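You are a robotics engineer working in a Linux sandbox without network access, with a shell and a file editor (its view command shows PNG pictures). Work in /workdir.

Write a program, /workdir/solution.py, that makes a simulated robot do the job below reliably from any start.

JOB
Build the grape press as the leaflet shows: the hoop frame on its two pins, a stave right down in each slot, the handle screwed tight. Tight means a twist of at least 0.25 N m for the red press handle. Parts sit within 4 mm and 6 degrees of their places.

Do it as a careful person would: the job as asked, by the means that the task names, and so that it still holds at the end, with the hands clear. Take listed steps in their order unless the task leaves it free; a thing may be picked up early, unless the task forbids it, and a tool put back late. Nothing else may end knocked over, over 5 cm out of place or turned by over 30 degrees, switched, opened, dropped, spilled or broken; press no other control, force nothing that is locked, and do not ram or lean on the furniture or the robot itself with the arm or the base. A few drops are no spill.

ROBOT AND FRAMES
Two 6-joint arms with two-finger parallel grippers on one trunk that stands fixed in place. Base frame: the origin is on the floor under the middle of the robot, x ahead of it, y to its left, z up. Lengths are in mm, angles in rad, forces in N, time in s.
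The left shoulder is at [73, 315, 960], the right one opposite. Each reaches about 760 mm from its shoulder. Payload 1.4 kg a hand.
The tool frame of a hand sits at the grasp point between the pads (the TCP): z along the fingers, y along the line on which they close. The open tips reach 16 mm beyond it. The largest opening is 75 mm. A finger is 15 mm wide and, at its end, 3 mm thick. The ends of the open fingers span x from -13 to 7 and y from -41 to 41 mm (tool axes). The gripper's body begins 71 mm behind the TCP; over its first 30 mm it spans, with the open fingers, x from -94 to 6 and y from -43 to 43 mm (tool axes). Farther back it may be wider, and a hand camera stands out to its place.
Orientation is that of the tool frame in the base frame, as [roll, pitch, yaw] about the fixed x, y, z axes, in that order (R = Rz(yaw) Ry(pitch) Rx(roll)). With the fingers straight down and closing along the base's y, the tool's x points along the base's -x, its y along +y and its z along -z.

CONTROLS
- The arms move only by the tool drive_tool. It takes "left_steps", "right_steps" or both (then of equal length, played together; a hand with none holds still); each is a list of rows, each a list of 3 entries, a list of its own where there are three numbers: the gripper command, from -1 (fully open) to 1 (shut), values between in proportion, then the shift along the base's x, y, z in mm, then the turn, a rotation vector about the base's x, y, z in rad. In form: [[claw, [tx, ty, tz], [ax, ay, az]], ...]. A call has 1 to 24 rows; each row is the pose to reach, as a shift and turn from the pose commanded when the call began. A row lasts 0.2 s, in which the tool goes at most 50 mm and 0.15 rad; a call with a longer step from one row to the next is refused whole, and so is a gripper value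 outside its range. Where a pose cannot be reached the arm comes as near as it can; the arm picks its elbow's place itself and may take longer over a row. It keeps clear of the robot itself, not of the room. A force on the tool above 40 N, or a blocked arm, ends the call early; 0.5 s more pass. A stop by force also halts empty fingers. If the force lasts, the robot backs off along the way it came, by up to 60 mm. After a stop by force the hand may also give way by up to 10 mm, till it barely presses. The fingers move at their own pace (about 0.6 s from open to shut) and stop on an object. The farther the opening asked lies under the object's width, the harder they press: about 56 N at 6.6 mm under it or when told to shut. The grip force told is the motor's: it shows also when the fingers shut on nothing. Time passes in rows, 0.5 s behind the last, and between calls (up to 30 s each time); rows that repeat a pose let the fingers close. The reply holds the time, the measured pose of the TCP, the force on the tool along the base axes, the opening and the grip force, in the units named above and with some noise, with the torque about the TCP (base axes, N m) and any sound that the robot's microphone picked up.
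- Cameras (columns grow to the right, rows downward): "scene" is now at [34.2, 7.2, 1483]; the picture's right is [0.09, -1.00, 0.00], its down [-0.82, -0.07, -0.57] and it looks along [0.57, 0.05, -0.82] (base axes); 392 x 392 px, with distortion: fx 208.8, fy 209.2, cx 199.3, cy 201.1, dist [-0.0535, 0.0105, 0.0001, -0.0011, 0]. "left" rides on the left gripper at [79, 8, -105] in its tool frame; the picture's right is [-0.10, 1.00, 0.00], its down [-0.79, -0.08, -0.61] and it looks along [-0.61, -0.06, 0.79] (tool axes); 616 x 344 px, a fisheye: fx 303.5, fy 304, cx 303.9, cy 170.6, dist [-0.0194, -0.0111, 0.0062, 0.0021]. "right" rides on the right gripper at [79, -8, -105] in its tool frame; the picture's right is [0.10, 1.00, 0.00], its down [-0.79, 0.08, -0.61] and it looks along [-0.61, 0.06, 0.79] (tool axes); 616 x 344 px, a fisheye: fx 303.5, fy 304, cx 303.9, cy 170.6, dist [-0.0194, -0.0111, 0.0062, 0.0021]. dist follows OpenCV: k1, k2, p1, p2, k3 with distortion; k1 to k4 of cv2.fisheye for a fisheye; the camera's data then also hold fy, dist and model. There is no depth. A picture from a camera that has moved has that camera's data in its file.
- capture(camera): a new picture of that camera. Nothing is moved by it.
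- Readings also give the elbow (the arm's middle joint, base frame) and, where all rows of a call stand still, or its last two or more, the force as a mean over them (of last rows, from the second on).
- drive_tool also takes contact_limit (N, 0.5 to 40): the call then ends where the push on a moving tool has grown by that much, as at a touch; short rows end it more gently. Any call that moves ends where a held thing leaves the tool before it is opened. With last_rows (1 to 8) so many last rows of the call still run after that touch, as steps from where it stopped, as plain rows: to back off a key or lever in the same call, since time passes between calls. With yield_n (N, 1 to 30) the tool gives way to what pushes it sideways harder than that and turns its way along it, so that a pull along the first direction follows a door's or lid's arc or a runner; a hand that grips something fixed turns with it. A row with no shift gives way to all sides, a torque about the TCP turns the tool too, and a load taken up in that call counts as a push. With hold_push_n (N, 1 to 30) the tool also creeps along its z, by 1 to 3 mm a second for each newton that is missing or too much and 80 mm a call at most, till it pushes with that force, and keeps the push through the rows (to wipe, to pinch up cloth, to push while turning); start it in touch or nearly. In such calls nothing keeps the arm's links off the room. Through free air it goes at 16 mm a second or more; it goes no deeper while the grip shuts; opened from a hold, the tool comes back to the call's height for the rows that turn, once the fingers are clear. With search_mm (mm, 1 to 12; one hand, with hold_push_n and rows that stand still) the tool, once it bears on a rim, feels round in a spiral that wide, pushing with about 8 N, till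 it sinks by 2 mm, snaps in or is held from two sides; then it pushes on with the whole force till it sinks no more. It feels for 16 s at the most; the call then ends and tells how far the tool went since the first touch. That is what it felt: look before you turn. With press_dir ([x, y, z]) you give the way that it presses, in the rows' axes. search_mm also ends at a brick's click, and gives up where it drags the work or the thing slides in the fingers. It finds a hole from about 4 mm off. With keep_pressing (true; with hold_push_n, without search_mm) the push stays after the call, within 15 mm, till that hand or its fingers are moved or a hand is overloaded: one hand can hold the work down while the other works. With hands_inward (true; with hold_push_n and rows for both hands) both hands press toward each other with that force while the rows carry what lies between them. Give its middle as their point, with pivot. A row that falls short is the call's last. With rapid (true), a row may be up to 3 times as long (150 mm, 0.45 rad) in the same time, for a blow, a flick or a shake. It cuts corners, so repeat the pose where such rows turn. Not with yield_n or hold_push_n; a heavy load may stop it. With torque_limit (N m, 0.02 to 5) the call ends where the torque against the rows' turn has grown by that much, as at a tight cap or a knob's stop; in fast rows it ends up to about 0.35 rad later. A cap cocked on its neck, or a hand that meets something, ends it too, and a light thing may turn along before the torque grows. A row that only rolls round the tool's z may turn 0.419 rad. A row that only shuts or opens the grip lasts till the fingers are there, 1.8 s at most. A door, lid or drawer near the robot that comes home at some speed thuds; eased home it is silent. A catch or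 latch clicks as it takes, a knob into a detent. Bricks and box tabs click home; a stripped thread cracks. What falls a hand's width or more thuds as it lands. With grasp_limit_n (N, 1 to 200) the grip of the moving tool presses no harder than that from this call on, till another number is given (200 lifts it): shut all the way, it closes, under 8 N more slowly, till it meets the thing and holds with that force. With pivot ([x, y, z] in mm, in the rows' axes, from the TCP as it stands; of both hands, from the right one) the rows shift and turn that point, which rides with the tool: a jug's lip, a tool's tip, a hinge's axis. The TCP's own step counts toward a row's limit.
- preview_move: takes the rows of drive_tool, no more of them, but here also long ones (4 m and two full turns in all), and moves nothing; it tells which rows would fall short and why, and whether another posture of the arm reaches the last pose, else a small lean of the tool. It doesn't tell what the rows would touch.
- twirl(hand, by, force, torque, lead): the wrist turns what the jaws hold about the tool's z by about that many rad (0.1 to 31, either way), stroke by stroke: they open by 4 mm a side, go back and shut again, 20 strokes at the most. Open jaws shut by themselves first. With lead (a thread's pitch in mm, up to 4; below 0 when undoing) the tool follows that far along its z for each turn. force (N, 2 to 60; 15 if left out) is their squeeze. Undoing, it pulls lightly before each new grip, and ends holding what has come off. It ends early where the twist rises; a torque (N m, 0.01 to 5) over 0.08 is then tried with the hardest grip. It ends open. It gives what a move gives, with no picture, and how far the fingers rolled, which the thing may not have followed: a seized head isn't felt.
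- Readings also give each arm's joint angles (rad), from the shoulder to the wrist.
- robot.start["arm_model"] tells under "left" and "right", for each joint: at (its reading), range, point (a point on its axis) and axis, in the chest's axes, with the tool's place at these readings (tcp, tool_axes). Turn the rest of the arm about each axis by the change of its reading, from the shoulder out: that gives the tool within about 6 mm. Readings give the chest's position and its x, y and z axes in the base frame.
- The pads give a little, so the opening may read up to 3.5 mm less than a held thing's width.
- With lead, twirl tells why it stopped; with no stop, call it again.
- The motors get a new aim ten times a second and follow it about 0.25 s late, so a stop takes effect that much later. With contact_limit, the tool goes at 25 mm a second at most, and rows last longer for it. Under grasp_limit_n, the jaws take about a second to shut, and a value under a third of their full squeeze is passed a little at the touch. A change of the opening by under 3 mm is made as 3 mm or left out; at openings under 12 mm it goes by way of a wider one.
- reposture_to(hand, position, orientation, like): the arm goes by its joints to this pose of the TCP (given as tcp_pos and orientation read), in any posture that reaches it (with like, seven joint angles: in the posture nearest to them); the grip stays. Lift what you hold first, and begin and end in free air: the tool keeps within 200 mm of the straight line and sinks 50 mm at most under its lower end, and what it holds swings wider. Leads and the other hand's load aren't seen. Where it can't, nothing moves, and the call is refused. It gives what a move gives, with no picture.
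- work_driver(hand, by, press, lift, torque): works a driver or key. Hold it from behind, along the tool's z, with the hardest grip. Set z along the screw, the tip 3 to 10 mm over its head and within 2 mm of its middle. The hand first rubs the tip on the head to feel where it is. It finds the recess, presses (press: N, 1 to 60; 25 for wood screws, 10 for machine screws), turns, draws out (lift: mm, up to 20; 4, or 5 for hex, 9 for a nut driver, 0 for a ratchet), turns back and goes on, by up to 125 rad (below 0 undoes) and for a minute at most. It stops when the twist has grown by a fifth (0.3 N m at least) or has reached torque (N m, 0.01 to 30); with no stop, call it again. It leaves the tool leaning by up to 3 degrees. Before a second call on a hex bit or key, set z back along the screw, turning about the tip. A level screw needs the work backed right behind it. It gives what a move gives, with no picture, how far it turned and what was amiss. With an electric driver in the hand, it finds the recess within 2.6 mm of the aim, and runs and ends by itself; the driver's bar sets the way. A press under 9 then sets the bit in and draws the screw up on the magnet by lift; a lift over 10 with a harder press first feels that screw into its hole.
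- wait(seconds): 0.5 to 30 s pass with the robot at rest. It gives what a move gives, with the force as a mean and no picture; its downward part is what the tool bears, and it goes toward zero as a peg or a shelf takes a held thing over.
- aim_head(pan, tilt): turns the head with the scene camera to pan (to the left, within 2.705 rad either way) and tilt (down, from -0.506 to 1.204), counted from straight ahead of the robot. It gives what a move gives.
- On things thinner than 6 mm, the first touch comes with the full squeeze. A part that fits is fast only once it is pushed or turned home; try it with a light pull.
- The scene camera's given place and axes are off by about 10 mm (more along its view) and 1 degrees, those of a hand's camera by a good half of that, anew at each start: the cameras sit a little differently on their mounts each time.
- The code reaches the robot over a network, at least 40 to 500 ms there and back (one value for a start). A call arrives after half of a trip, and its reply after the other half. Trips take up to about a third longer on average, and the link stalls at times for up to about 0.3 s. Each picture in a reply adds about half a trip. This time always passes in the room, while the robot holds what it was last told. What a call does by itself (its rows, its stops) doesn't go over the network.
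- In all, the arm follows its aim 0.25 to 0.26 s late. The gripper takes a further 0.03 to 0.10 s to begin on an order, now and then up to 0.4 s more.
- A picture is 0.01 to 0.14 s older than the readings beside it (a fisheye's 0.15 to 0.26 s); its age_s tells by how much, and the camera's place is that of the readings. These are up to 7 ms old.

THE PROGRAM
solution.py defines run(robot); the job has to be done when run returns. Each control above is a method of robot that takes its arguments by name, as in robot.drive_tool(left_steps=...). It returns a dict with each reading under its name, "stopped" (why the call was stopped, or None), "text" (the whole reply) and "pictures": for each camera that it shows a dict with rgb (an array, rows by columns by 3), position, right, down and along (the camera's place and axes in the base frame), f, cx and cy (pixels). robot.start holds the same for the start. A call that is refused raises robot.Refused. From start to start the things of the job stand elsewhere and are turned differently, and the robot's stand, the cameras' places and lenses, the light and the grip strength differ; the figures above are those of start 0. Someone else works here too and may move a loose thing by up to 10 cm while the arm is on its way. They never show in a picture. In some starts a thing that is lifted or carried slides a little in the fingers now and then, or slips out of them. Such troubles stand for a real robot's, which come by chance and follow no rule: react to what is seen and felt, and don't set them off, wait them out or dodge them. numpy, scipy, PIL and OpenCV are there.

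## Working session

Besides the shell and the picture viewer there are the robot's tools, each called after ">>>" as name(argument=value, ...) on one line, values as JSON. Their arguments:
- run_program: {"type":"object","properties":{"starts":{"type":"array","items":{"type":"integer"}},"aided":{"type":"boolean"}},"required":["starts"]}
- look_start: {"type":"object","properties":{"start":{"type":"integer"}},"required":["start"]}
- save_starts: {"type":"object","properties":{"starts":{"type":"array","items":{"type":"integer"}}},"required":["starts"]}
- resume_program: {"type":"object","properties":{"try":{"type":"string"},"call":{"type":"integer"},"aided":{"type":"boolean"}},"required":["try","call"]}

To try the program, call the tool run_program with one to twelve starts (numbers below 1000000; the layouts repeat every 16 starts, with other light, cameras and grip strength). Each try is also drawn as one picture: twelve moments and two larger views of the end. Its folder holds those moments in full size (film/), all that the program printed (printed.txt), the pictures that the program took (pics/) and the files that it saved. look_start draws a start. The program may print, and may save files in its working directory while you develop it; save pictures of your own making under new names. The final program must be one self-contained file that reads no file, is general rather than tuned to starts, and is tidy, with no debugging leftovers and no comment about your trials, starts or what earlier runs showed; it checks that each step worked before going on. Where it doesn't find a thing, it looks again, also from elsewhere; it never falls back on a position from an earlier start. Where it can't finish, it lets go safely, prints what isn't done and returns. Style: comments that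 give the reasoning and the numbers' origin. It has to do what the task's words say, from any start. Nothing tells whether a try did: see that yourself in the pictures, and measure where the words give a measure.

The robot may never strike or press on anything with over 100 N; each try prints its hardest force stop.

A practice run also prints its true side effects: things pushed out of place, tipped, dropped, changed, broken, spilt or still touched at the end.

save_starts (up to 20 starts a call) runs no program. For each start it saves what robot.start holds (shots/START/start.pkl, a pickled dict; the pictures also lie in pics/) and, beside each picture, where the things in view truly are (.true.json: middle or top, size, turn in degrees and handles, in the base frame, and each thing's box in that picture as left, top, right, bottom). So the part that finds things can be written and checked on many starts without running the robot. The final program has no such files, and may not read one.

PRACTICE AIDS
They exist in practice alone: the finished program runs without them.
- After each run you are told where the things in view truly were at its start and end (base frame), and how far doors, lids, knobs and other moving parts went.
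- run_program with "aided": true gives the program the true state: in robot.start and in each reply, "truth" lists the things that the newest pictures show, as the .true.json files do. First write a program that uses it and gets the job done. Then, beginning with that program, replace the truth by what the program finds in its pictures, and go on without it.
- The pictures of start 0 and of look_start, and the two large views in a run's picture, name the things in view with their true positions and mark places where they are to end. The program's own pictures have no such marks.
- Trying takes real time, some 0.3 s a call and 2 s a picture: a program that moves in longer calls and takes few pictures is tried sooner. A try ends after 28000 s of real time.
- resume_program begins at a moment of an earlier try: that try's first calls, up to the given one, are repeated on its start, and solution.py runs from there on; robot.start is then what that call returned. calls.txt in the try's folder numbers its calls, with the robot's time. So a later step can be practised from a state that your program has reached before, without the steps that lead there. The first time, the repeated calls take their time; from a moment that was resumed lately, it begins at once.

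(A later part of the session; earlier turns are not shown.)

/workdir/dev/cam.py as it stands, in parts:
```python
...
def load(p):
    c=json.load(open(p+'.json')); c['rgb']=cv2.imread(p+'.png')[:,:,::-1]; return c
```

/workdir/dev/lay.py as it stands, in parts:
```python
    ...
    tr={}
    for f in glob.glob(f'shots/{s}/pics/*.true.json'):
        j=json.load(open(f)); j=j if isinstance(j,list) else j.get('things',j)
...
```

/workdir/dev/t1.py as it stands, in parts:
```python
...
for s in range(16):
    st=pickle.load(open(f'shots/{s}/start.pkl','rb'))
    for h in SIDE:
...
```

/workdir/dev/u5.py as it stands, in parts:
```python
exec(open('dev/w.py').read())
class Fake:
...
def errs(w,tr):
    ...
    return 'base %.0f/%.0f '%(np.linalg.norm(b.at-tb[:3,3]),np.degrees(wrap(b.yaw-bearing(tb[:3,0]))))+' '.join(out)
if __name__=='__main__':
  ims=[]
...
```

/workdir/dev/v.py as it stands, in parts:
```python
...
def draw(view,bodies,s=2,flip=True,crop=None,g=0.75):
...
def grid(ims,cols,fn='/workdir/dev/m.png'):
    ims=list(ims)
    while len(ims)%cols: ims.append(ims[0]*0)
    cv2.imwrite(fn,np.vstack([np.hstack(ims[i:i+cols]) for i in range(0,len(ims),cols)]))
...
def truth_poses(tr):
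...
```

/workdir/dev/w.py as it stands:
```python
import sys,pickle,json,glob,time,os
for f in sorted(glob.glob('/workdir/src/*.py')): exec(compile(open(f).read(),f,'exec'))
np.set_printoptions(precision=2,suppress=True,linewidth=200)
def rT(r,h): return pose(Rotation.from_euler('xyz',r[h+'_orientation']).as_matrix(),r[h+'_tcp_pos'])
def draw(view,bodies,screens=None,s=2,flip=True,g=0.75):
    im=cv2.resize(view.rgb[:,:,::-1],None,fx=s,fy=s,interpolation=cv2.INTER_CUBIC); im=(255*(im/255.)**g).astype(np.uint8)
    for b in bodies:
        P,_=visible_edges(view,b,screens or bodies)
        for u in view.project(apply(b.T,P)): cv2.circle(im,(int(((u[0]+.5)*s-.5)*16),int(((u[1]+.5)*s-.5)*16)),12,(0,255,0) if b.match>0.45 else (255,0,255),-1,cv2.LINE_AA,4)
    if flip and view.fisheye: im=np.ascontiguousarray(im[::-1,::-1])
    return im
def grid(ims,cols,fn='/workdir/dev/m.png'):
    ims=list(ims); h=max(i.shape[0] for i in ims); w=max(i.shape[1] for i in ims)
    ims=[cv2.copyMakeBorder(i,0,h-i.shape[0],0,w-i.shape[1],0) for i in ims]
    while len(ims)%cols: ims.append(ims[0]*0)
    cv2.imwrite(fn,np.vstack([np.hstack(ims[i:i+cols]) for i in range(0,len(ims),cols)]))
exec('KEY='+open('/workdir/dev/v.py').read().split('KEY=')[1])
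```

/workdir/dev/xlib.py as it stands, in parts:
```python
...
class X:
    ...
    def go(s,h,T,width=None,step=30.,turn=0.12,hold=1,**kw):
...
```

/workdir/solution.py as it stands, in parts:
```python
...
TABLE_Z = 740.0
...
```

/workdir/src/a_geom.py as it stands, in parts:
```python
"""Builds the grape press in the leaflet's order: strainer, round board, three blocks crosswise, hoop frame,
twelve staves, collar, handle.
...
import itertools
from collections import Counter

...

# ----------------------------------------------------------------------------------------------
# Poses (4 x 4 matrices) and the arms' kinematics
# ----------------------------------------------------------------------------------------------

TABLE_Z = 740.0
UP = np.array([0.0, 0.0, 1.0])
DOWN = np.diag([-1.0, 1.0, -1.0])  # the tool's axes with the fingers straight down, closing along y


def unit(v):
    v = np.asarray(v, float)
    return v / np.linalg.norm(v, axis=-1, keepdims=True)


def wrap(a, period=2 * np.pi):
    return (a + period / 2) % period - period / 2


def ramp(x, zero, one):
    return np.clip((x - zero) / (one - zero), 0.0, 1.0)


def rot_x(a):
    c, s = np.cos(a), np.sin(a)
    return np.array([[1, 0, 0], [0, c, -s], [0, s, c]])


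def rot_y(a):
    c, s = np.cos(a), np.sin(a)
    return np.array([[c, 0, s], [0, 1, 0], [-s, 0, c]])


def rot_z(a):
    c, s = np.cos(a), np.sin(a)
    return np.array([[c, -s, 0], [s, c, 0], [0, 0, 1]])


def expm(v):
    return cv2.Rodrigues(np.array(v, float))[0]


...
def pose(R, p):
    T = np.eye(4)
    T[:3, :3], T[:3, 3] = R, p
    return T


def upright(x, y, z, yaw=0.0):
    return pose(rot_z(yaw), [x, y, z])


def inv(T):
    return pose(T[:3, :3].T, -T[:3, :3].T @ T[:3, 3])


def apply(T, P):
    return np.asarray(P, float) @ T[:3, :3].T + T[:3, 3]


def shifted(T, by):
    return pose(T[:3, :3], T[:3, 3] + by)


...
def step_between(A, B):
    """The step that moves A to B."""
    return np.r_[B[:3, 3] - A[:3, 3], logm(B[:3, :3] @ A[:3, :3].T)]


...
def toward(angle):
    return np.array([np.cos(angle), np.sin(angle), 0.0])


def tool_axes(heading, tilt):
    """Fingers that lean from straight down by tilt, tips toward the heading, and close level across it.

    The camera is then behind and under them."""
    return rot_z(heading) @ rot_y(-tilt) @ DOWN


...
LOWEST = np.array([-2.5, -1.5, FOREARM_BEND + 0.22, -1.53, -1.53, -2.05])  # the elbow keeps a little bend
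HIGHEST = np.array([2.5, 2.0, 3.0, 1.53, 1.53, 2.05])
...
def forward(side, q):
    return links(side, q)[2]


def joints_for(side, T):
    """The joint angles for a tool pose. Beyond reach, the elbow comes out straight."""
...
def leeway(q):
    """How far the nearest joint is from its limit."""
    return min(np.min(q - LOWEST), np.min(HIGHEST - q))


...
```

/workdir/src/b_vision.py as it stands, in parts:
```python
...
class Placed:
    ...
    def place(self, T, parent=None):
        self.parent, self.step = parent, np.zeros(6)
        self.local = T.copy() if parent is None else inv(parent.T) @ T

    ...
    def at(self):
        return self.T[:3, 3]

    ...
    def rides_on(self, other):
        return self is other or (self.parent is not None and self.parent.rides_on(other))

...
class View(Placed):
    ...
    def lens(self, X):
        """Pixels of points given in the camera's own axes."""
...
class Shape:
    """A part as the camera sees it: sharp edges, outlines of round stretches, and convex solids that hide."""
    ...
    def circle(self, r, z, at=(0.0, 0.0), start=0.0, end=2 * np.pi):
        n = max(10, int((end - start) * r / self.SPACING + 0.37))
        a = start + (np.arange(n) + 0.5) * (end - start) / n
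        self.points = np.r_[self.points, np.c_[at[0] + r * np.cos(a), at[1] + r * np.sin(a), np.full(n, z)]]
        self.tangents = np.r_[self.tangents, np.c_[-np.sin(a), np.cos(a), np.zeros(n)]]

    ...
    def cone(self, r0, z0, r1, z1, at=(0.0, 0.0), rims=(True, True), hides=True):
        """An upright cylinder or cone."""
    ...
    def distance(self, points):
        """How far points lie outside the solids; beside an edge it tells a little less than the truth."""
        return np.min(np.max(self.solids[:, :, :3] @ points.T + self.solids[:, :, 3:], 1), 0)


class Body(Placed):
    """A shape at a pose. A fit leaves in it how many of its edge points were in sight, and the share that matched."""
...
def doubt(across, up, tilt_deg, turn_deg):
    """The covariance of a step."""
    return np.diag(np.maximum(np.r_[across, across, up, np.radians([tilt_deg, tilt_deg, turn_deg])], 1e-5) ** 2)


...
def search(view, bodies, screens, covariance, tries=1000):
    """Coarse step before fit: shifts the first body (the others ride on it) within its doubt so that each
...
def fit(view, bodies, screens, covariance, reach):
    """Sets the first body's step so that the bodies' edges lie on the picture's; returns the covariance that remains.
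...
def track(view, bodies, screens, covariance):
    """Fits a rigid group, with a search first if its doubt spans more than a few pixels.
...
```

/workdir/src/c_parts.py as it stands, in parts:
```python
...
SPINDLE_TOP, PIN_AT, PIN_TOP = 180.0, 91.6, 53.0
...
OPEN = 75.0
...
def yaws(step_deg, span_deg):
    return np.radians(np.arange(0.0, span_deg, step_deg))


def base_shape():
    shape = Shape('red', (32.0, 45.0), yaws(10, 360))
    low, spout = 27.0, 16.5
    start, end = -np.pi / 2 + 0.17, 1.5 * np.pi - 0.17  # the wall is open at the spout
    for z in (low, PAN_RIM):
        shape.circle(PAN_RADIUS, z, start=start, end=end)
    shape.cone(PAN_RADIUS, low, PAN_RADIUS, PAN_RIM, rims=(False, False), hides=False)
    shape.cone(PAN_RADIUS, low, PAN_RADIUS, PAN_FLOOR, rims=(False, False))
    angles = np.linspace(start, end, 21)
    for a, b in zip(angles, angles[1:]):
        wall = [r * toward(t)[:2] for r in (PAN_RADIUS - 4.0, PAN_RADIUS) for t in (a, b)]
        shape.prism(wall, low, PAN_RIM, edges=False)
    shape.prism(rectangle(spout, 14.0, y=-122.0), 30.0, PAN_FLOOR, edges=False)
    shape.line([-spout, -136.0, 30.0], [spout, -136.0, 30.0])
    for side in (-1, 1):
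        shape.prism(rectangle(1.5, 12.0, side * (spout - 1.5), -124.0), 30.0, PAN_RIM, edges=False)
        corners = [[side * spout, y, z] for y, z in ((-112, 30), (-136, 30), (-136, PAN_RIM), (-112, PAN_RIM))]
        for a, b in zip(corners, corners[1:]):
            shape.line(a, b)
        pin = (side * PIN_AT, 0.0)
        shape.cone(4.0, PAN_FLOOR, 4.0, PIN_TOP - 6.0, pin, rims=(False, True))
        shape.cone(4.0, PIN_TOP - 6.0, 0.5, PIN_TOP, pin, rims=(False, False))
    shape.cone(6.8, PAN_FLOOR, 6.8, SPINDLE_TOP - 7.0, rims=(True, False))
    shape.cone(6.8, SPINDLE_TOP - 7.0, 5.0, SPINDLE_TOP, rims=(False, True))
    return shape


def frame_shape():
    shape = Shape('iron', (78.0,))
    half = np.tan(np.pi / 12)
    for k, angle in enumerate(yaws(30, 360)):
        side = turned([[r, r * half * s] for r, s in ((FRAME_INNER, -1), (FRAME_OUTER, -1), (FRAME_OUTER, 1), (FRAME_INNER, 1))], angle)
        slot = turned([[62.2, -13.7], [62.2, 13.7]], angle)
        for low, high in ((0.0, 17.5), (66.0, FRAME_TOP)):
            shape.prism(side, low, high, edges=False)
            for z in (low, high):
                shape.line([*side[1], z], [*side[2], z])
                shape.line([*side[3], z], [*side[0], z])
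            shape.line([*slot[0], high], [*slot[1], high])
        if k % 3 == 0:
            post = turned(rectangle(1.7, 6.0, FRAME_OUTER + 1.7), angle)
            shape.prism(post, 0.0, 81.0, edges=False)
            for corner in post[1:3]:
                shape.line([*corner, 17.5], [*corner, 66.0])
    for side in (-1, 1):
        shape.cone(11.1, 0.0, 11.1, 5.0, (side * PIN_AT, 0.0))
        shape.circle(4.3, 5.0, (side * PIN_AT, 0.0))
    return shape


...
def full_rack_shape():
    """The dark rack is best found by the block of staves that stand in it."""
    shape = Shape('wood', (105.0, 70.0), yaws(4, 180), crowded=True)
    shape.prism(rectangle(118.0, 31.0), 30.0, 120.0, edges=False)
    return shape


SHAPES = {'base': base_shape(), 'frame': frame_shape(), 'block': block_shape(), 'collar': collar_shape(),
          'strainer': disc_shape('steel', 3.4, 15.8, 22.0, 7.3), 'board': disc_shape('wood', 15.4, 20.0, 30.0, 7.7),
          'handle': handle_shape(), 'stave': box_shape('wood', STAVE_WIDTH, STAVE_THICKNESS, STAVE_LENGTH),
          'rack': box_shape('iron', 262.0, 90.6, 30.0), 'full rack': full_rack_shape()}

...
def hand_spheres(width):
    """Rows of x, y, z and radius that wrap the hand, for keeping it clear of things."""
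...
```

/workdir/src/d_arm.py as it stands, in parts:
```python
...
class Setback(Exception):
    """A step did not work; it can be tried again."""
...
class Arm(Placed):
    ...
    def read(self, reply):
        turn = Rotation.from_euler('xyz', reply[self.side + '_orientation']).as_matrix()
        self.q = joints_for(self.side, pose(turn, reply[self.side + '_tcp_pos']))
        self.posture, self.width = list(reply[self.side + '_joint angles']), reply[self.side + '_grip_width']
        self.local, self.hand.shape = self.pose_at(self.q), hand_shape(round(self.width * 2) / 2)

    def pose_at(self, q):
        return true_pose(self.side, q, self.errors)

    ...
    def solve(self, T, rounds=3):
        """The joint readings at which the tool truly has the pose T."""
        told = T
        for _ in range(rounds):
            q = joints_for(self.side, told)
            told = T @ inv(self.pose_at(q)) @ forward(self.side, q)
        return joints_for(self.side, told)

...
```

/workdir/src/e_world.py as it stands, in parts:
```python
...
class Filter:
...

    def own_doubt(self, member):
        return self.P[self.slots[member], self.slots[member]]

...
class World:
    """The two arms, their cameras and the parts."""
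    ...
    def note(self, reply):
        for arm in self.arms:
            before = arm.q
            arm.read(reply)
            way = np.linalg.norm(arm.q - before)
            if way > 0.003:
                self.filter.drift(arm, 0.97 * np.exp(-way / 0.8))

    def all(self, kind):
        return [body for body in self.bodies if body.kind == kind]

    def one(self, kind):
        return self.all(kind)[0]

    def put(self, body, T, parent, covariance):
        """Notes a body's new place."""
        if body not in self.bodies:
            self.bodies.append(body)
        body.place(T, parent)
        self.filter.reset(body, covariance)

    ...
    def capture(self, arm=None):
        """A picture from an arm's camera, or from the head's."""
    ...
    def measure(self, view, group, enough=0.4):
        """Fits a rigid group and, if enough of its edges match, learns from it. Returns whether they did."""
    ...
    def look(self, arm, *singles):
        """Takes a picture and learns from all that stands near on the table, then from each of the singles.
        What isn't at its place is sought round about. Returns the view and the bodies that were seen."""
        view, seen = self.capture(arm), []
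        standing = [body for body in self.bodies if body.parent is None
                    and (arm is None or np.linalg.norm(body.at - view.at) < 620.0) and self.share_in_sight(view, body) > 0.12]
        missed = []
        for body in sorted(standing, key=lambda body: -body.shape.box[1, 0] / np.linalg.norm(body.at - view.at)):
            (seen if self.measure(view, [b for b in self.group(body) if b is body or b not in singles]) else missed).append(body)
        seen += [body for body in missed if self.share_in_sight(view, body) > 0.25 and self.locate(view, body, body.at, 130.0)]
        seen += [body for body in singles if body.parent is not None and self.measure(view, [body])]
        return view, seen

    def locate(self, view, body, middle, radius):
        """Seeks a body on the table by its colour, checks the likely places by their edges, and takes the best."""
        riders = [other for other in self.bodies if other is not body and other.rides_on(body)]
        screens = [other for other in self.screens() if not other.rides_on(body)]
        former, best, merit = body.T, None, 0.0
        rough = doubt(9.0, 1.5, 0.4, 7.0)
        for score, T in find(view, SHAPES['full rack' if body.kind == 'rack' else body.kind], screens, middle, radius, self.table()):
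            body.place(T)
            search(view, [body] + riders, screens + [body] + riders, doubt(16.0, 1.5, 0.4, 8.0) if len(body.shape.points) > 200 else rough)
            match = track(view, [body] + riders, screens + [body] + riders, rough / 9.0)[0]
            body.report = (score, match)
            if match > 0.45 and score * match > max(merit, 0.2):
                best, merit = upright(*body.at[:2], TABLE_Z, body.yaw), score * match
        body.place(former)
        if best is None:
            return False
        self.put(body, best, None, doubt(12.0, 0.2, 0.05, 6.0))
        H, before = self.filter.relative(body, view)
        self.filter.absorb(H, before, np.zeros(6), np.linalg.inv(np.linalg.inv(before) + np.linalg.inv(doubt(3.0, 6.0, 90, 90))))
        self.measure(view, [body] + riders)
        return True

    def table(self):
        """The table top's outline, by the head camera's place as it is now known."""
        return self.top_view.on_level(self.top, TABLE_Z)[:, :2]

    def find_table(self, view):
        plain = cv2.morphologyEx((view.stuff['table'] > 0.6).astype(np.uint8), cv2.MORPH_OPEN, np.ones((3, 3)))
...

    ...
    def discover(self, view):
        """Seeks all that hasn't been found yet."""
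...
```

View /workdir/dev/m.png

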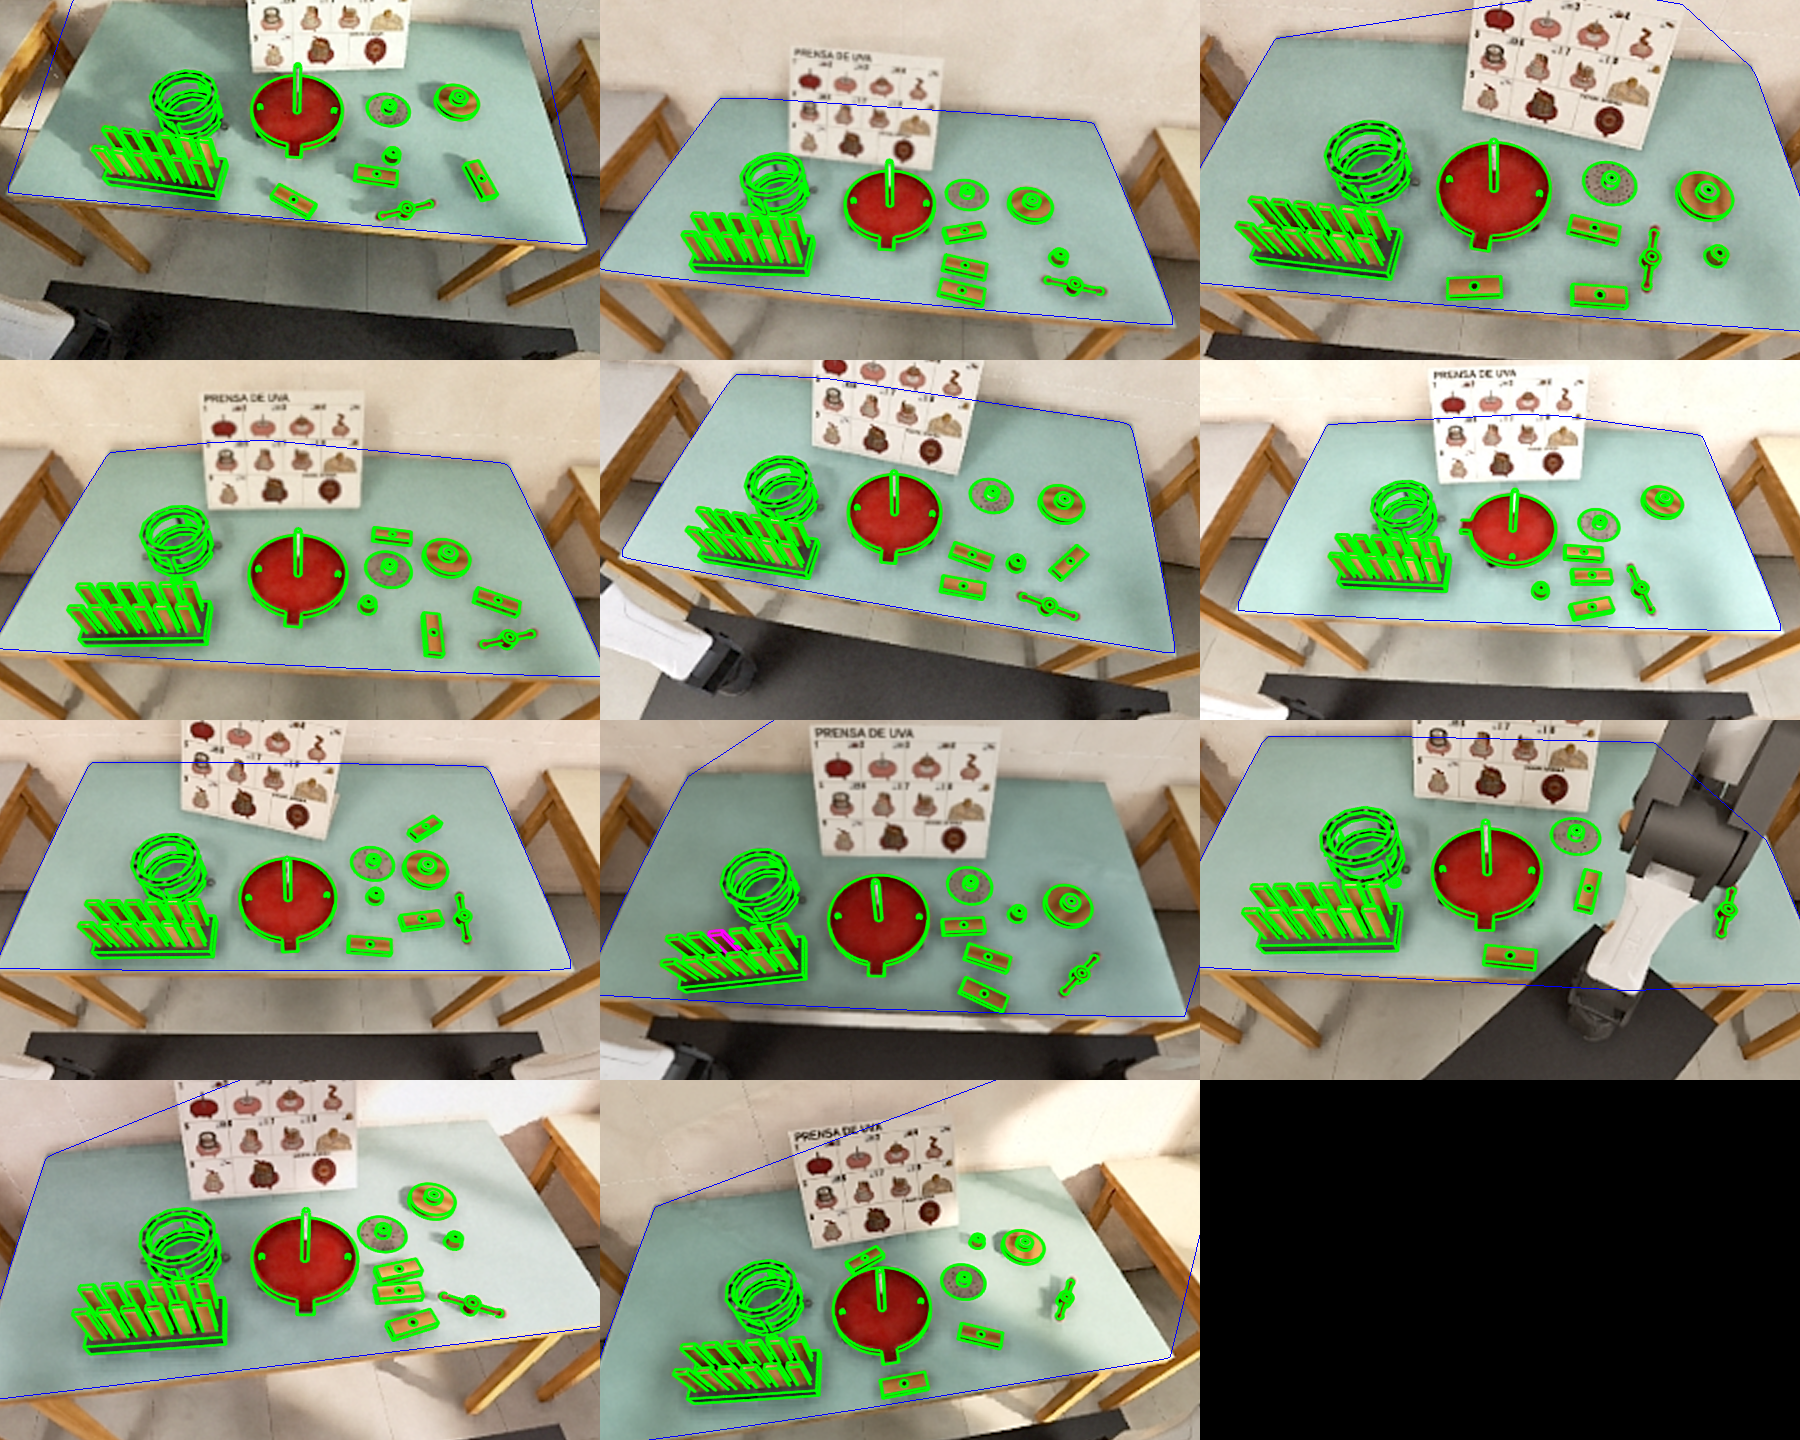

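```bash
cd /workdir; python - <<'E'
s=open('/workdir/src/c_parts.py').read()
s=s.replace("""    for side in (-1, 1):
        shape.cone(11.1, 0.0, 11.1, 5.0, (side * PIN_AT, 0.0))
        shape.circle(4.3, 5.0, (side * PIN_AT, 0.0))
    return shape
""","""    return with_lugs(shape)


def with_lugs(shape):
    for side in (-1, 1):
        shape.cone(11.1, 0.0, 11.1, 5.0, (side * PIN_AT, 0.0))
        shape.circle(4.3, 5.0, (side * PIN_AT, 0.0))
    return shape
""")
s=s.replace("'full rack': full_rack_shape()}","'full rack': full_rack_shape(), 'lugs': with_lugs(Shape('iron'))}")
open('/workdir/src/c_parts.py','w').write(s)
s=open('/workdir/src/e_world.py').read()
s=s.replace('''    def table(self):''','''    def find_lugs(self, view, frame):
        """The ring fits in twelve ways, and only the lugs tell which is right. Returns whether one stood out."""
        former, rough, merits = frame.T, doubt(2.0, 0.5, 0.3, 8.0), []
        for yaw in (0.0, np.pi / 12):
            frame.place(former @ upright(0.0, 0.0, 0.0, yaw))
            merits.append((track(view, [frame], self.screens(), rough)[0], upright(*frame.at[:2], TABLE_Z, frame.yaw)))
        frame.place(max(merits, key=lambda entry: entry[0])[1])
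        merits = []
        for yaw in yaws(30, 180):
            lugs = Body('lugs', SHAPES['lugs'], frame.T @ upright(0.0, 0.0, 0.0, yaw))
            screens = [other for other in self.screens() if other is not frame] + [Body('ring', SHAPES['ring'], frame.T)]
            contrast = search(view, [lugs], screens, doubt(0.7, 0.3, 0.1, 0.7), tries=60)
            fit(view, [lugs], screens, doubt(0.7, 0.3, 0.1, 0.7), 2.0)
            merits.append(contrast * lugs.match * ramp(lugs.seen, 0.0, 25.0))
        print('     lugs', np.array(merits))
        second, best = np.sort(merits)[-2:]
        self.put(frame, frame.T @ upright(0.0, 0.0, 0.0, np.argmax(merits) * np.pi / 6), None, doubt(3.0, 0.2, 0.05, 3.0))
        return self.measure(view, [frame]) and best > 0.15 + 1.5 * second

    def table(self):''')
s=s.replace('''        standing = [body for body in self.bodies if body.parent is None
''','''        if arm and arm.width > OPEN - 1.0:  # open fingers show how the camera sits on its mount
            self.measure(view, [arm.hand])
        standing = [body for body in self.bodies if body.parent is None
''')
open('/workdir/src/e_world.py','w').write(s)
s=open('/workdir/src/c_parts.py').read()
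s=s.replace("def frame_shape():","def ring_shape():").replace("    return with_lugs(shape)\n","    return shape\n").replace("'frame': frame_shape()","'frame': with_lugs(ring_shape()), 'ring': ring_shape()")
open('/workdir/src/c_parts.py','w').write(s)
E
cat > dev/u6.py <<'E'
exec(open('dev/u5.py').read().split("if __name__")[0])
ims=[]
for f in sorted(glob.glob('runs/01[12]_start*/log.pkl')):
    if len(sys.argv)>1 and f[14:16] not in sys.argv: continue
    L=pickle.load(open(f,'rb')); tr=truth_poses(L[0]['truth']); rb=Fake(L); w=World(rb)
    v=w.capture(); w.find_table(v); w.discover(v); print(f[14:16]); w.find_lugs(v,w.one('frame'))
    for i in range(1,5):
        rb.i=i; w.note(L[i]['read']); arm=w.arms[L[i]['cam']=='right']; t0=time.time(); v,seen=w.look(arm); t1=time.time()-t0
        if w.one('frame') in seen and i<3: w.find_lugs(v,w.one('frame'))
        print('  ',errs(w,tr),'| hand %.2f'%arm.hand.match,' '.join('%s%.2f'%(b.kind[:2],b.match) for b in seen),'%.1fs'%t1)
        if i in(1,3): ims.append(draw(v,w.bodies+[arm.hand],s=1))
grid(ims,3)
E
(python dev/u6.py 16 17 18 19 20 > /tmp/a.txt 2>&1 &  python dev/u6.py 21 22 23 25 27 28 > /tmp/b.txt 2>&1; wait); cat /tmp/a.txt /tmp/b.txt
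```

```text
16
     lugs [ 0.    0.09 -0.05  0.04 -0.06  0.12]
     lugs [-0.07  0.   -0.    0.42  0.01  0.  ]
   base 7/0 rac 5/0 fra 4/0 boa 10 str 5 blo 3/1 blo 13/2 blo 5/0 col 7 han ? | hand 0.85 ra0.71 fr0.62 ba0.88 bl0.86 0.4s
     lugs [ 0.37 -0.    0.01 -0.01  0.   -0.  ]
   base 7/1 rac 5/0 fra 3/1 boa 10 str 5 blo 3/1 blo 13/2 blo 5/-0 col 7 han ? | hand 0.91 ba0.80 fr0.62 ha0.69 bl0.79 st0.77 co0.88 0.2s
   base 6/1 rac 4/0 fra 3/0 boa 7 str 4 blo 3/1 blo 6/-0 blo 4/-0 col 4 han ? | hand 0.94 ba0.76 ha0.50 bl0.74 st0.70 bo0.90 bl0.95 co0.92 bl0.92 0.6s
   base 6/1 rac 4/0 fra 3/1 boa 7 str 4 blo 2/0 blo 6/0 blo 3/-0 col 4 han ? | hand 0.91 ba0.77 ra0.95 bl0.97 st0.87 bo0.96 co0.89 0.2s
17
     lugs [ 0.18  0.05 -0.03  0.06 -0.    0.11]
     lugs [ 0.   -0.    0.    0.5  -0.    0.01]
   base 15/-0 rac 2/0 fra 1/-1 boa 3 str 3 blo 2/0 blo 3/-0 blo 2/-0 col 5 han ? | hand 0.92 ra0.97 fr0.69 ba0.96 0.4s
     lugs [ 0.    0.   -0.    0.54  0.   -0.01]
   base 16/0 rac 4/1 fra 4/0 boa 6 str 4 blo 4/1 blo 5/0 blo 3/1 col 10 han ? | hand 0.95 bl0.97 bl0.98 st0.87 bl0.95 ba0.89 fr0.76 1.3s
   base 15/0 rac 3/0 fra 3/0 boa 6 str 4 blo 3/0 blo 4/0 blo 3/1 col 7 han ? | hand 0.95 ha0.75 bl0.95 bl0.94 bo0.97 bl0.93 co0.95 0.2s
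   base 14/-0 rac 3/0 fra 1/-0 boa 4 str 2 blo 2/0 blo 2/0 blo 2/1 col 5 han ? | hand 0.95 ba0.87 bl0.97 bl0.99 st0.79 bo0.96 0.1s
18
     lugs [ 0.04 -0.01 -0.05  0.05 -0.05  0.04]
     lugs [ 0.53 -0.   -0.    0.   -0.   -0.  ]
   base 18/2 rac 11/2 fra 7/1 boa 15 str 9 blo 8/2 blo 8/2 blo 8/1 col 15 han ? | hand 0.89 fr0.66 ba0.87 bl0.82 0.3s
   base 17/1 rac 9/1 fra 4/1 boa 12 str 6 blo 6/1 blo 7/1 blo 8/0 col 12 han ? | hand 0.91 ba0.77 ha0.73 st0.86 bl0.80 bl0.63 0.2s
   base 16/1 rac 6/1 fra 3/1 boa 8 str 5 blo 5/1 blo 5/2 blo 7/0 col 10 han ? | hand 0.95 ba0.79 ha0.96 bo0.80 st0.75 bl0.80 bl0.92 0.2s
   base 15/1 rac 5/1 fra 3/1 boa 8 str 5 blo 5/1 blo 4/2 blo 6/0 col 10 han ? | hand 0.88 ba0.77 ra0.71 fr0.63 st0.94 0.3s
19
     lugs [ 0.05 -0.   -0.04  0.15 -0.01  0.03]
     lugs [ 0.57 -0.01  0.   -0.   -0.   -0.  ]
   base 14/0 rac 6/-0 fra 2/0 boa 5 str 5 blo 3/-1 blo 6/-0 blo 6/-1 col 3 han ? | hand 0.95 fr0.65 ba0.90 co0.72 0.3s
     lugs [ 0.45 -0.    0.    0.05  0.   -0.01]
   base 13/0 rac 3/-1 fra 2/0 boa 3 str 3 blo 2/-1 blo 3/-1 blo 4/-1 col 2 han ? | hand 0.93 ba0.86 fr0.64 st0.86 bl0.99 bl0.97 co0.93 0.3s
   base 12/0 rac 4/-1 fra 2/0 boa 3 str 3 blo 3/-1 blo 3/-0 blo 4/-0 col 2 han ? | hand 0.93 ba0.92 ha0.87 bl0.83 st0.81 bo0.97 bl0.99 bl0.92 co0.96 0.3s
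   base 12/0 rac 1/-0 fra 2/0 boa 2 str 2 blo 2/-1 blo 2/-0 blo 3/-0 col 1 han ? | hand 0.93 ba0.90 ra0.68 st0.89 bo0.96 bl1.00 0.2s
20
     lugs [-0.05  0.04 -0.01 -0.05 -0.05 -0.01]
     lugs [-0.01 -0.    0.55 -0.02 -0.01  0.04]
   base 16/-0 rac 4/-0 fra 6/-1 boa 7 str 4 blo 8/-1 blo 3/-1 blo 3/1 col 4 han ? | hand 0.95 fr0.79 ba0.90 0.3s
   base 16/-0 rac 4/-0 fra 5/-0 boa 6 str 3 blo 7/-1 blo 3/-1 blo 2/-0 col 4 han ? | hand 0.94 ba0.97 bl0.97 st0.89 co0.97 0.2s
   base 16/-0 rac 4/-0 fra 5/-0 boa 5 str 4 blo 5/-1 blo 2/-1 blo 2/-0 col 3 han ? | hand 0.97 ba0.94 bl1.00 bo0.97 st0.88 bl0.99 co0.93 0.2s
   base 16/-0 rac 4/-1 fra 5/-0 boa 5 str 3 blo 5/-1 blo 3/-1 blo 2/-0 col 3 han ? | hand 0.96 ba0.92 ra0.90 fr0.82 st0.89 0.2s
/workdir/src/b_vision.py:258: RuntimeWarning: invalid value encountered in cast
  return [cv2.convexHull(np.round(view.lens(X)).astype(np.int32)) for X in solids if X[:, 2].min() > 5.0]
21
     lugs [ 0.06  0.03 -0.05  0.14 -0.03  0.02]
     lugs [ 0.5  -0.    0.05 -0.   -0.01 -0.01]
   base 15/1 rac 4/0 fra 4/0 boa 15 str 9 blo 7/0 blo 8/0 blo 7/-2 col 5 han ? | hand 0.92 ra0.80 fr0.70 ba0.90 co0.96 0.4s
     lugs [ 0.45  0.   -0.02  0.03 -0.   -0.  ]
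   base 15/1 rac 3/0 fra 3/1 boa 13 str 6 blo 5/0 blo 7/-0 blo 6/-0 col 4 han ? | hand 0.95 ba0.89 fr0.73 ha0.79 st0.91 bl0.82 bl0.99 bl0.93 co0.97 0.3s
   base 14/1 rac 2/0 fra 2/1 boa 10 str 5 blo 5/0 blo 6/-0 blo 5/0 col 4 han ? | hand 0.96 ba0.82 ha0.70 st0.78 bl0.74 bl0.91 bo0.93 co0.87 0.3s
   base 14/0 rac 3/0 fra 2/1 boa 8 str 4 blo 4/0 blo 5/-0 blo 4/-0 col 3 han ? | hand 0.95 ba0.79 ra0.89 fr0.53 st0.79 bo0.94 0.3s
22
     lugs [ 0.02  0.06 -0.07  0.01 -0.08  0.18]
     lugs [ 0.02 -0.   -0.    0.53 -0.01 -0.  ]
   base 18/-0 rac 4/1 fra 2/0 boa 7 str 4 blo 3/-1 blo 6/1 blo 8/1 col 5 han ? | hand 0.93 fr0.77 ba0.94 bl0.97 0.3s
     lugs [ 0.   -0.01  0.   -0.02 -0.    0.  ]
   base 17/0 rac 5/1 fra 3/1 boa 7 str 3 blo 3/-0 blo 6/0 blo 7/2 col 3 han ? | hand 0.94 ba0.95 fr0.80 bl1.00 st0.93 bl1.00 co0.96 0.2s
   base 16/-0 rac 5/1 fra 3/1 boa 5 str 4 blo 3/-0 blo 5/0 blo 6/0 col 3 han ? | hand 0.95 ba0.93 ha0.86 bl0.79 bo0.96 st0.78 bl0.97 co0.89 0.2s
   base 17/-0 rac 4/1 fra 3/0 boa 5 str 3 blo 2/-0 blo 4/0 blo 5/0 col 2 han ? | hand 0.91 ba0.93 ra0.92 fr0.69 st0.88 bl0.84 0.3s
23
     lugs [-0.07  0.02  0.03 -0.01 -0.03  0.1 ]
     lugs [ 0.02 -0.01 -0.    0.45  0.02 -0.01]
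   base 10/1 rac 3/1 fra 4/1 boa 13 str 5 blo 6/2 blo 4/-1 blo 4/0 col 10 han ? | hand 0.90 fr0.74 ba0.87 st0.84 bl0.94 0.3s
   base 9/0 rac 3/1 fra 4/1 boa 13 str 5 blo 7/2 blo 6/0 blo 5/0 col 8 han ? | hand 0.93 ba0.77 st0.92 bl0.96 bl0.96 co0.93 0.1s
   base 9/0 rac 3/1 fra 3/1 boa 9 str 4 blo 5/2 blo 4/0 blo 3/0 col 6 han ? | hand 0.94 ba0.79 bo0.59 st0.81 bl0.84 co0.85 0.2s
   base 10/-0 rac 2/0 fra 3/0 boa 7 str 4 blo 5/2 blo 4/-0 blo 3/0 col 5 han ? | hand 0.85 ba0.94 ra0.84 fr0.75 0.3s
25
     lugs [-0.04 -0.04 -0.05  0.18  0.05  0.05]
   base 13/1 rac 2/0 fra 3/79 str 4 blo 3/-0 blo 2/1 han ? | hand 0.96 ra0.87 bl0.94 0.2s
     lugs [ 0.    0.1   0.    0.38 -0.01  0.06]
   base 11/1 rac 7/1 fra 5/0 str 5 blo 4/0 blo 3/1 han ? | hand 0.95 ra0.39 ba0.88 fr0.63 bl0.95 0.2s
   base 10/1 rac 8/1 fra 4/0 str 3 blo 3/0 blo 3/1 han ? | hand 0.93 ba0.81 fr0.71 st0.88 0.2s
   base 10/1 rac 8/1 fra 4/1 str 4 blo 3/0 blo 4/1 han ? | hand 0.95 fr0.66 0.2s
27
     lugs [ 0.06  0.12 -0.01  0.05 -0.02 -0.  ]
     lugs [-0.04 -0.02  0.03 -0.    0.    0.01]
   base 5/-0 rac 5/-0 fra 5/2 boa 5 str 6 blo 5/1 blo 6/-1 blo 7/-3 col 7 han ? | hand 0.89 ra0.95 fr0.59 ba0.78 0.4s
     lugs [ 0.52 -0.   -0.03  0.    0.   -0.  ]
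   base 6/-1 rac 4/-0 fra 4/-0 boa 3 str 4 blo 2/-1 blo 2/-1 blo 3/-1 col 4 han ? | hand 0.93 ba0.85 fr0.64 bl0.95 bl0.76 bl0.93 0.2s
   base 4/-0 rac 4/-0 fra 4/-0 boa 4 str 1 blo 1/-1 blo 1/-0 blo 1/-1 col 2 han ? | hand 0.88 ba0.78 ha0.51 bl0.86 bl0.85 bl0.98 st0.92 bo0.88 co0.98 0.3s
   base 4/-0 rac 3/0 fra 3/-0 boa 4 str 1 blo 1/-1 blo 1/-0 blo 1/-0 col 3 han ? | hand 0.93 ba0.87 ra0.75 fr0.60 st0.88 bo0.92 co0.89 0.3s
28
     lugs [-0.03 -0.01 -0.02  0.05 -0.02 -0.01]
     lugs [ 0.43 -0.01 -0.    0.   -0.    0.02]
   base 7/1 rac 4/1 fra 3/-0 boa 6 str 3 blo 3/-0 blo 2/1 blo 2/1 col 6 han ? | hand 0.95 fr0.67 ba0.92 bl0.75 0.4s
     lugs [ 0.   -0.01  0.    0.   -0.    0.  ]
   base 7/1 rac 4/1 fra 2/-90 boa 5 str 2 blo 3/-1 blo 4/1 blo 1/1 col 5 han ? | hand 0.95 ba0.91 fr0.70 st0.94 bl0.94 bl0.95 0.2s
   base 7/1 rac 4/1 fra 2/-90 boa 6 str 2 blo 3/-1 blo 4/1 blo 1/1 col 4 han ? | hand 0.89 ba0.89 ha0.78 st0.91 bo0.90 bl0.86 co0.97 0.3s
   base 7/1 rac 3/1 fra 1/90 boa 5 str 2 blo 2/-1 blo 4/1 blo 1/0 col 3 han ? | hand 0.91 ba0.94 ra0.78 fr0.60 st1.00 bo0.78 bl0.93 co0.91 0.4s
```

```bash
cd /workdir; python - <<'E'
s=open('/workdir/src/b_vision.py').read()
s=s.replace("cv2.convexHull(np.round(view.lens(X)).astype(np.int32))","cv2.convexHull(np.clip(view.lens(X), -2e3, 2e3).round().astype(np.int32))")
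open('/workdir/src/b_vision.py','w').write(s)
s=open('/workdir/src/e_world.py').read()
a=s.index('    def find_lugs'); b=s.index('    def table(self)')
s=s[:a]+'''    def find_lugs(self, view, frame):
        """The ring fits in twelve ways, and only the lugs tell which is right. Returns whether one stood out."""
        former, rings, merits = frame.T, [], []
        screens = [other for other in self.screens() if other is not frame]
        for yaw in (0.0, np.pi / 12):
            ring = Body('ring', SHAPES['ring'], former @ upright(0.0, 0.0, 0.0, yaw))
            rings.append((track(view, [ring], screens, doubt(2.0, 0.5, 0.3, 8.0))[0], ring))
        ring = max(rings, key=lambda entry: entry[0])[1]
        for yaw in yaws(30, 180):
            lugs, slight = Body('lugs', SHAPES['lugs'], ring.T @ upright(0.0, 0.0, 0.0, yaw)), doubt(0.7, 0.3, 0.1, 0.7)
            contrast = search(view, [lugs], screens + [ring], slight, tries=60)
            fit(view, [lugs], screens + [ring], slight, 2.0)
            merits.append(contrast * lugs.match * ramp(lugs.seen, 0.0, 25.0))
        second, best = np.sort(merits)[-2:]
        if best < 0.15 + 1.5 * second:  # lugs in plain sight give about 0.5, bare table under 0.1
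            return False
        self.put(frame, upright(*ring.at[:2], TABLE_Z, ring.yaw + np.argmax(merits) * np.pi / 6), None, doubt(4.0, 0.2, 0.05, 3.0))
        return self.measure(view, [frame])

'''+s[b:]
s=s.replace('''    def own_doubt(self, member):''','''    def widen(self, member, covariance):
        self.P[self.slots[member], self.slots[member]] += covariance

    def own_doubt(self, member):''')
s=s.replace("            body.report = (score, match)\n","")
s+='''

# ----------------------------------------------------------------------------------------------
# Keeping clear
# ----------------------------------------------------------------------------------------------

class Room:
    """What stands in an arm's way at this moment."""
    AMPLE = 25.0  # gaps are told up to this

    def __init__(self, world, arm, ignore=()):
        self.arm = arm
        self.things = [body for body in world.screens() if not body.rides_on(arm) and body not in ignore]
        self.backs = [inv(body.T) for body in self.things]
        self.middles = np.array([apply(body.T, body.shape.box.mean(0)) for body in self.things])
        self.radii = np.array([np.linalg.norm(np.ptp(body.shape.box, axis=0)) / 2 for body in self.things])

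    def gap(self, T, width, load=None):
        """The least gap around the hand at the pose T, and around a load that it holds."""
        spheres = hand_spheres(round(width))
        if load is not None:
            points = apply(load.local, load.shape.points[::2])
            spheres = np.r_[spheres, np.c_[points, np.zeros(len(points))]]
        return self.gap_around(apply(T, spheres[:, :3]), spheres[:, 3])

    def gap_around(self, P, radii):
        gap = min(self.AMPLE, np.min(P[:, 2] - radii) - TABLE_Z)
        low, high = (P - radii[:, None]).min(0), (P + radii[:, None]).max(0)
        apart = np.linalg.norm(self.middles - np.clip(self.middles, low, high), axis=1) - self.radii
        for k in np.flatnonzero(apart < gap):
            shape, local = self.things[k].shape, apply(self.backs[k], P)
            near = np.max(np.maximum(shape.box[0] - local, local - shape.box[1]), 1) - radii < gap
            if near.any():
                gap = min(gap, np.min(shape.distance(local[near]) - radii[near]))
        return gap

    def raised(self, q, level):
        """The joints with the tool lifted to the level, and drawn in as far as that needs."""
        T = forward(self.arm.side, q)
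        if T[2, 3] >= level:
            return q
        for inward in np.arange(0.0, 200.0, 10.0):
            up = joints_for(self.arm.side, shifted(T, (level - T[2, 3]) * UP - inward * toward(q[0])))
            if up[2] > LOWEST[2] + 0.05:
                break
        return np.clip(up, LOWEST, HIGHEST)

    def route(self, goal, width, pace=35.0):
        """A clear path to the goal's joints: straight by the joints, at the lowest level at which that is free."""
        arm = self.arm
        ends = [arm.pose_at(q) for q in (arm.aim, goal)]
        tight = [self.gap(T, width, arm.load) - 2.0 for T in ends]
        for level in TABLE_Z + np.array([0.0, 100.0, 150.0, 200.0, 240.0, 280.0, 320.0, 360.0]):
            corners, path = [arm.aim, self.raised(arm.aim, level), self.raised(goal, level), goal], []
            for a, b in zip(corners, corners[1:]):
                far = np.linalg.norm(step_between(forward(arm.side, a), forward(arm.side, b))[:3])
                n = int(max(far / pace, np.abs(b - a).max() / 0.11) * 1.3) + 2
                if np.abs(b - a).max() > 1e-6:  # eased at both ends, for the arm trails and would cut the corners
                    path += [a + (b - a) * share for share in 0.5 - 0.5 * np.cos(np.linspace(0.0, np.pi, n + 1)[1:])]
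            between = [(a + b) / 2 for a, b in zip(path, path[1:])]
            for T in map(arm.pose_at, path[::-1] + between):
                # Near the ends the gap may be as small as it is there.
                wanted = min(18.0, *(gap + 0.2 * np.linalg.norm(T[:3, 3] - end[:3, 3]) for gap, end in zip(tight, ends)))
                if self.gap(T, width, arm.load) < wanted:
                    break
            else:
                return path
        raise Setback(f'no clear way for the {arm.side} arm')
'''
open('/workdir/src/e_world.py','w').write(s)
E
cat > src/f_plan.py <<'E'


# ----------------------------------------------------------------------------------------------
# Choosing a grip
# ----------------------------------------------------------------------------------------------

# A way to hold a part: the fingers' heading and the pinched spot in the part's frame, the height of the
# fingertips' lowest corner, the part's width there, and the opening with which to come and go.
Hold = namedtuple('Hold', 'heading x y tips width opening')
HOLDS = {'strainer': [Hold(0.0, 0.0, 0.0, 7.0, 31.6, 50.0)],
         'board': [Hold(0.0, 0.0, 0.0, 18.5, 40.0, 58.0)],
         'block': [Hold(0.0, x, 0.0, 5.0, 34.0, 48.0) for x in (0.0, -24.0)],
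         'collar': [Hold(0.0, 0.0, 0.0, 8.0, 36.8, 56.0)],
         'handle': [Hold(heading, 0.0, 0.0, 7.0, 31.0, 47.0) for heading in (0.0, -0.45, 0.45)],
         'stave': [Hold(0.0, 0.0, 0.0, 98.0, STAVE_THICKNESS, 20.0), Hold(np.pi / 2, 0.0, 0.0, 98.0, STAVE_WIDTH, 35.0)],
         # The frame is taken by a side of its upper hoop, but not where a post thickens it.
         'frame': [Hold(angle + way * np.pi / 2, *(SLOT_AT * toward(angle)[:2]), 63.0, 16.0, 28.0)
                   for angle in np.radians([30, 60, 120, 150]) for way in (-1, 1)]}
ANY_WAY, BOTH_WAYS = yaws(12, 360), yaws(180, 360)
ALIKE = {'strainer': ANY_WAY, 'board': ANY_WAY, 'collar': ANY_WAY,  # the turns that leave a part looking the same
         'block': BOTH_WAYS, 'handle': BOTH_WAYS, 'stave': BOTH_WAYS, 'frame': BOTH_WAYS}
TILTS = np.radians([0, 10, 18, 25, 31, 37, 42, 47])  # beyond this the camera would come down on the table

# A part's place: its pose on a parent (None for the table); the height over it at which the part is still in
# free air; the greatest height from which it may be let go; and the turns that are equally right.
Place = namedtuple('Place', 'parent local entry slack turns')
Grip = namedtuple('Grip', 'arm hold G turn place_turn')  # G is the tool's pose in the part's frame


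def spun(T, yaw):
    return T @ upright(0.0, 0.0, 0.0, yaw)


def pose_of(place):
    return place.local if place.parent is None else place.parent.T @ place.local


def tool_on(hold, tilt):
    R = tool_axes(hold.heading, tilt)
    corners = (np.array([[7.0, 0.0, 16.0], [-6.8, 0.0, 16.0]]) - PINCH) @ R.T
    return pose(R, [hold.x, hold.y, hold.tips - corners[:, 2].min()] - R @ PINCH)


def awkwardness(arm, poses):
    """How badly the worst of the poses suits the arm; infinite if one is out of reach."""
    worst = 0.0
    for T in poses:
        if leeway(joints_for(arm.side, T)) < -0.25:
            return np.inf
        q = arm.solve(T, 2)
        if leeway(q) < 0.02:
            return np.inf
        worst = max(worst, 1.2 * ramp(leeway(q), 0.4, 0.0) ** 2 + 0.25 * q[4] ** 2 + 0.08 * q[5] ** 2)
    return worst


def best_turn(room, T, turns, G, lifts, opening):
    """Of the equivalent turns, the one at which the hand does best at all the lifts over the pose: (cost, turn)."""
    options = []
    for turn in turns:
        poses = [shifted(spun(T, turn) @ G, lift * UP) for lift in lifts]
        options.append((awkwardness(room.arm, poses), turn, poses))
    best = (np.inf, 0.0)
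    for cost, turn, poses in sorted(options, key=lambda option: option[0]):
        if cost < best[0]:
            gap = min(room.gap(T, opening) for T in poses)
            if gap > 1.0:
                best = min(best, (cost + 0.8 * ramp(gap, 6.0, 1.0), turn))
    return best


def choose_grip(world, arms, part, place, where=None):
    """The best Grip for taking the part (at where, if not where it is) and for putting it in its place; or None.
    Without a place, taking it is enough."""
    best, least = None, np.inf
    for arm in arms:
        room = Room(world, arm, ignore=[part])
        for tilt, hold in itertools.product(TILTS, HOLDS[part.kind]):
            # Leaning fingers reach farther, but their camera sees less of what is under them. A little lean is best.
            G, cost = tool_on(hold, tilt), 1.5 * (tilt - 0.2) ** 2 + 0.01 * abs(hold.x) * (part.kind == 'block')
            turn = place_turn = 0.0
            if cost < least:
                more, turn = best_turn(room, part.T if where is None else where, ALIKE[part.kind], G, (0.0, 25.0, 55.0), hold.opening)
                cost += more
            if cost < least and place is not None:
                lifts = (place.slack, (place.slack + place.entry) / 2, place.entry)
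                more, place_turn = best_turn(room, pose_of(place), place.turns, G, lifts, hold.opening)
                cost += more
            if cost < least:
                best, least = Grip(arm, hold, G, turn, place_turn), cost
    return best
E
sed -i 's/^from collections import Counter$/from collections import Counter, namedtuple/' src/a_geom.py
cat > dev/u7.py <<'E'
# reach study: for each layout, which steps can be planned with the base where it stands / pulled
exec(open('dev/w.py').read())
def world_of(s):
    tr={}
    for f in glob.glob(f'shots/{s}/pics/*.true.json'):
        j=json.load(open(f)); j=j if isinstance(j,list) else j.get('things',j)
        for t in j: tr[(t['name'],tuple(np.round(t['centre'][:2])))]=t
    class R: start=pickle.load(open(f'shots/{s}/start.pkl','rb'))
    w=World(R)
    for a in w.arms: a.local=pose(DOWN,[0,900*np.sign(a.axis[1]),1100])
    for k,T in truth_poses(list(tr.values())): w.put(Body(k,SHAPES[k],T),T,None,np.eye(6))
    return w
if __name__=='__main__':
  w=world_of(7); base=w.one('base'); L,R=w.arms
  for b in list(w.bodies):
    if b.kind in('block','strainer','board','collar'): w.bodies.remove(b)
  for az in (15,30,45):
    out={}
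    for r in range(700,380,-10):
      for yaw in (-90,):
        base.place(upright(*(R.axis+r*toward(np.radians(az)))[:2],740,np.radians(yaw)))
        for name,kind,z,yw,sl in (('str','strainer',35,0,66),('boa','board',57,0,50),('bl1','block',87,0,20),('bl2','block',105,np.pi/2,20),('col','collar',141,0,10)):
            if name in out: continue
            p=Body(kind,SHAPES[kind],upright(400,-500,740,0))
            g=choose_grip(w,[R],p,Place(base,upright(0,0,z,yw),190-z,sl,ALIKE[kind]))
            if g: out[name]=r
        base.place(upright(*(L.axis+r*toward(np.radians(-az)))[:2],740,np.radians(yaw)))
        fr=w.one('frame'); T0=fr.T
        if 'fra' not in out and choose_grip(w,[L],fr,Place(base,upright(0,0,35),155,0,BOTH_WAYS)): out['fra']=r
        for k in range(12):
            if k in out: continue
            pl=Place(base,upright(*(68*toward(k*np.pi/6))[:2],35,k*np.pi/6+np.pi/2),92,30,BOTH_WAYS)
            if choose_grip(w,[L],w.all('stave')[0],pl): out[k]=r
    print(az,out)
E
time python dev/u7.py
```

```text
15 {8: 690, 9: 690, 'bl2': 660, 'str': 640, 'boa': 640, 'col': 640, 'fra': 620, 6: 620, 7: 620, 10: 620, 11: 620, 0: 580, 5: 580, 2: 560, 3: 560, 1: 540, 4: 540, 'bl1': 500}
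30 {8: 700, 7: 660, 9: 660, 'str': 640, 'boa': 640, 'bl2': 640, 'col': 640, 'fra': 630, 6: 630, 10: 630, 5: 600, 11: 600, 'bl1': 560, 2: 560, 1: 550, 3: 550, 0: 540, 4: 540}
45 {7: 690, 8: 690, 'str': 640, 'boa': 640, 'col': 640, 'fra': 630, 5: 620, 6: 620, 9: 620, 10: 620, 'bl1': 610, 'bl2': 610, 4: 580, 11: 580, 1: 560, 2: 560, 0: 540, 3: 540}
real	0m38.944s
user	0m39.007s
sys	0m0.028s
```

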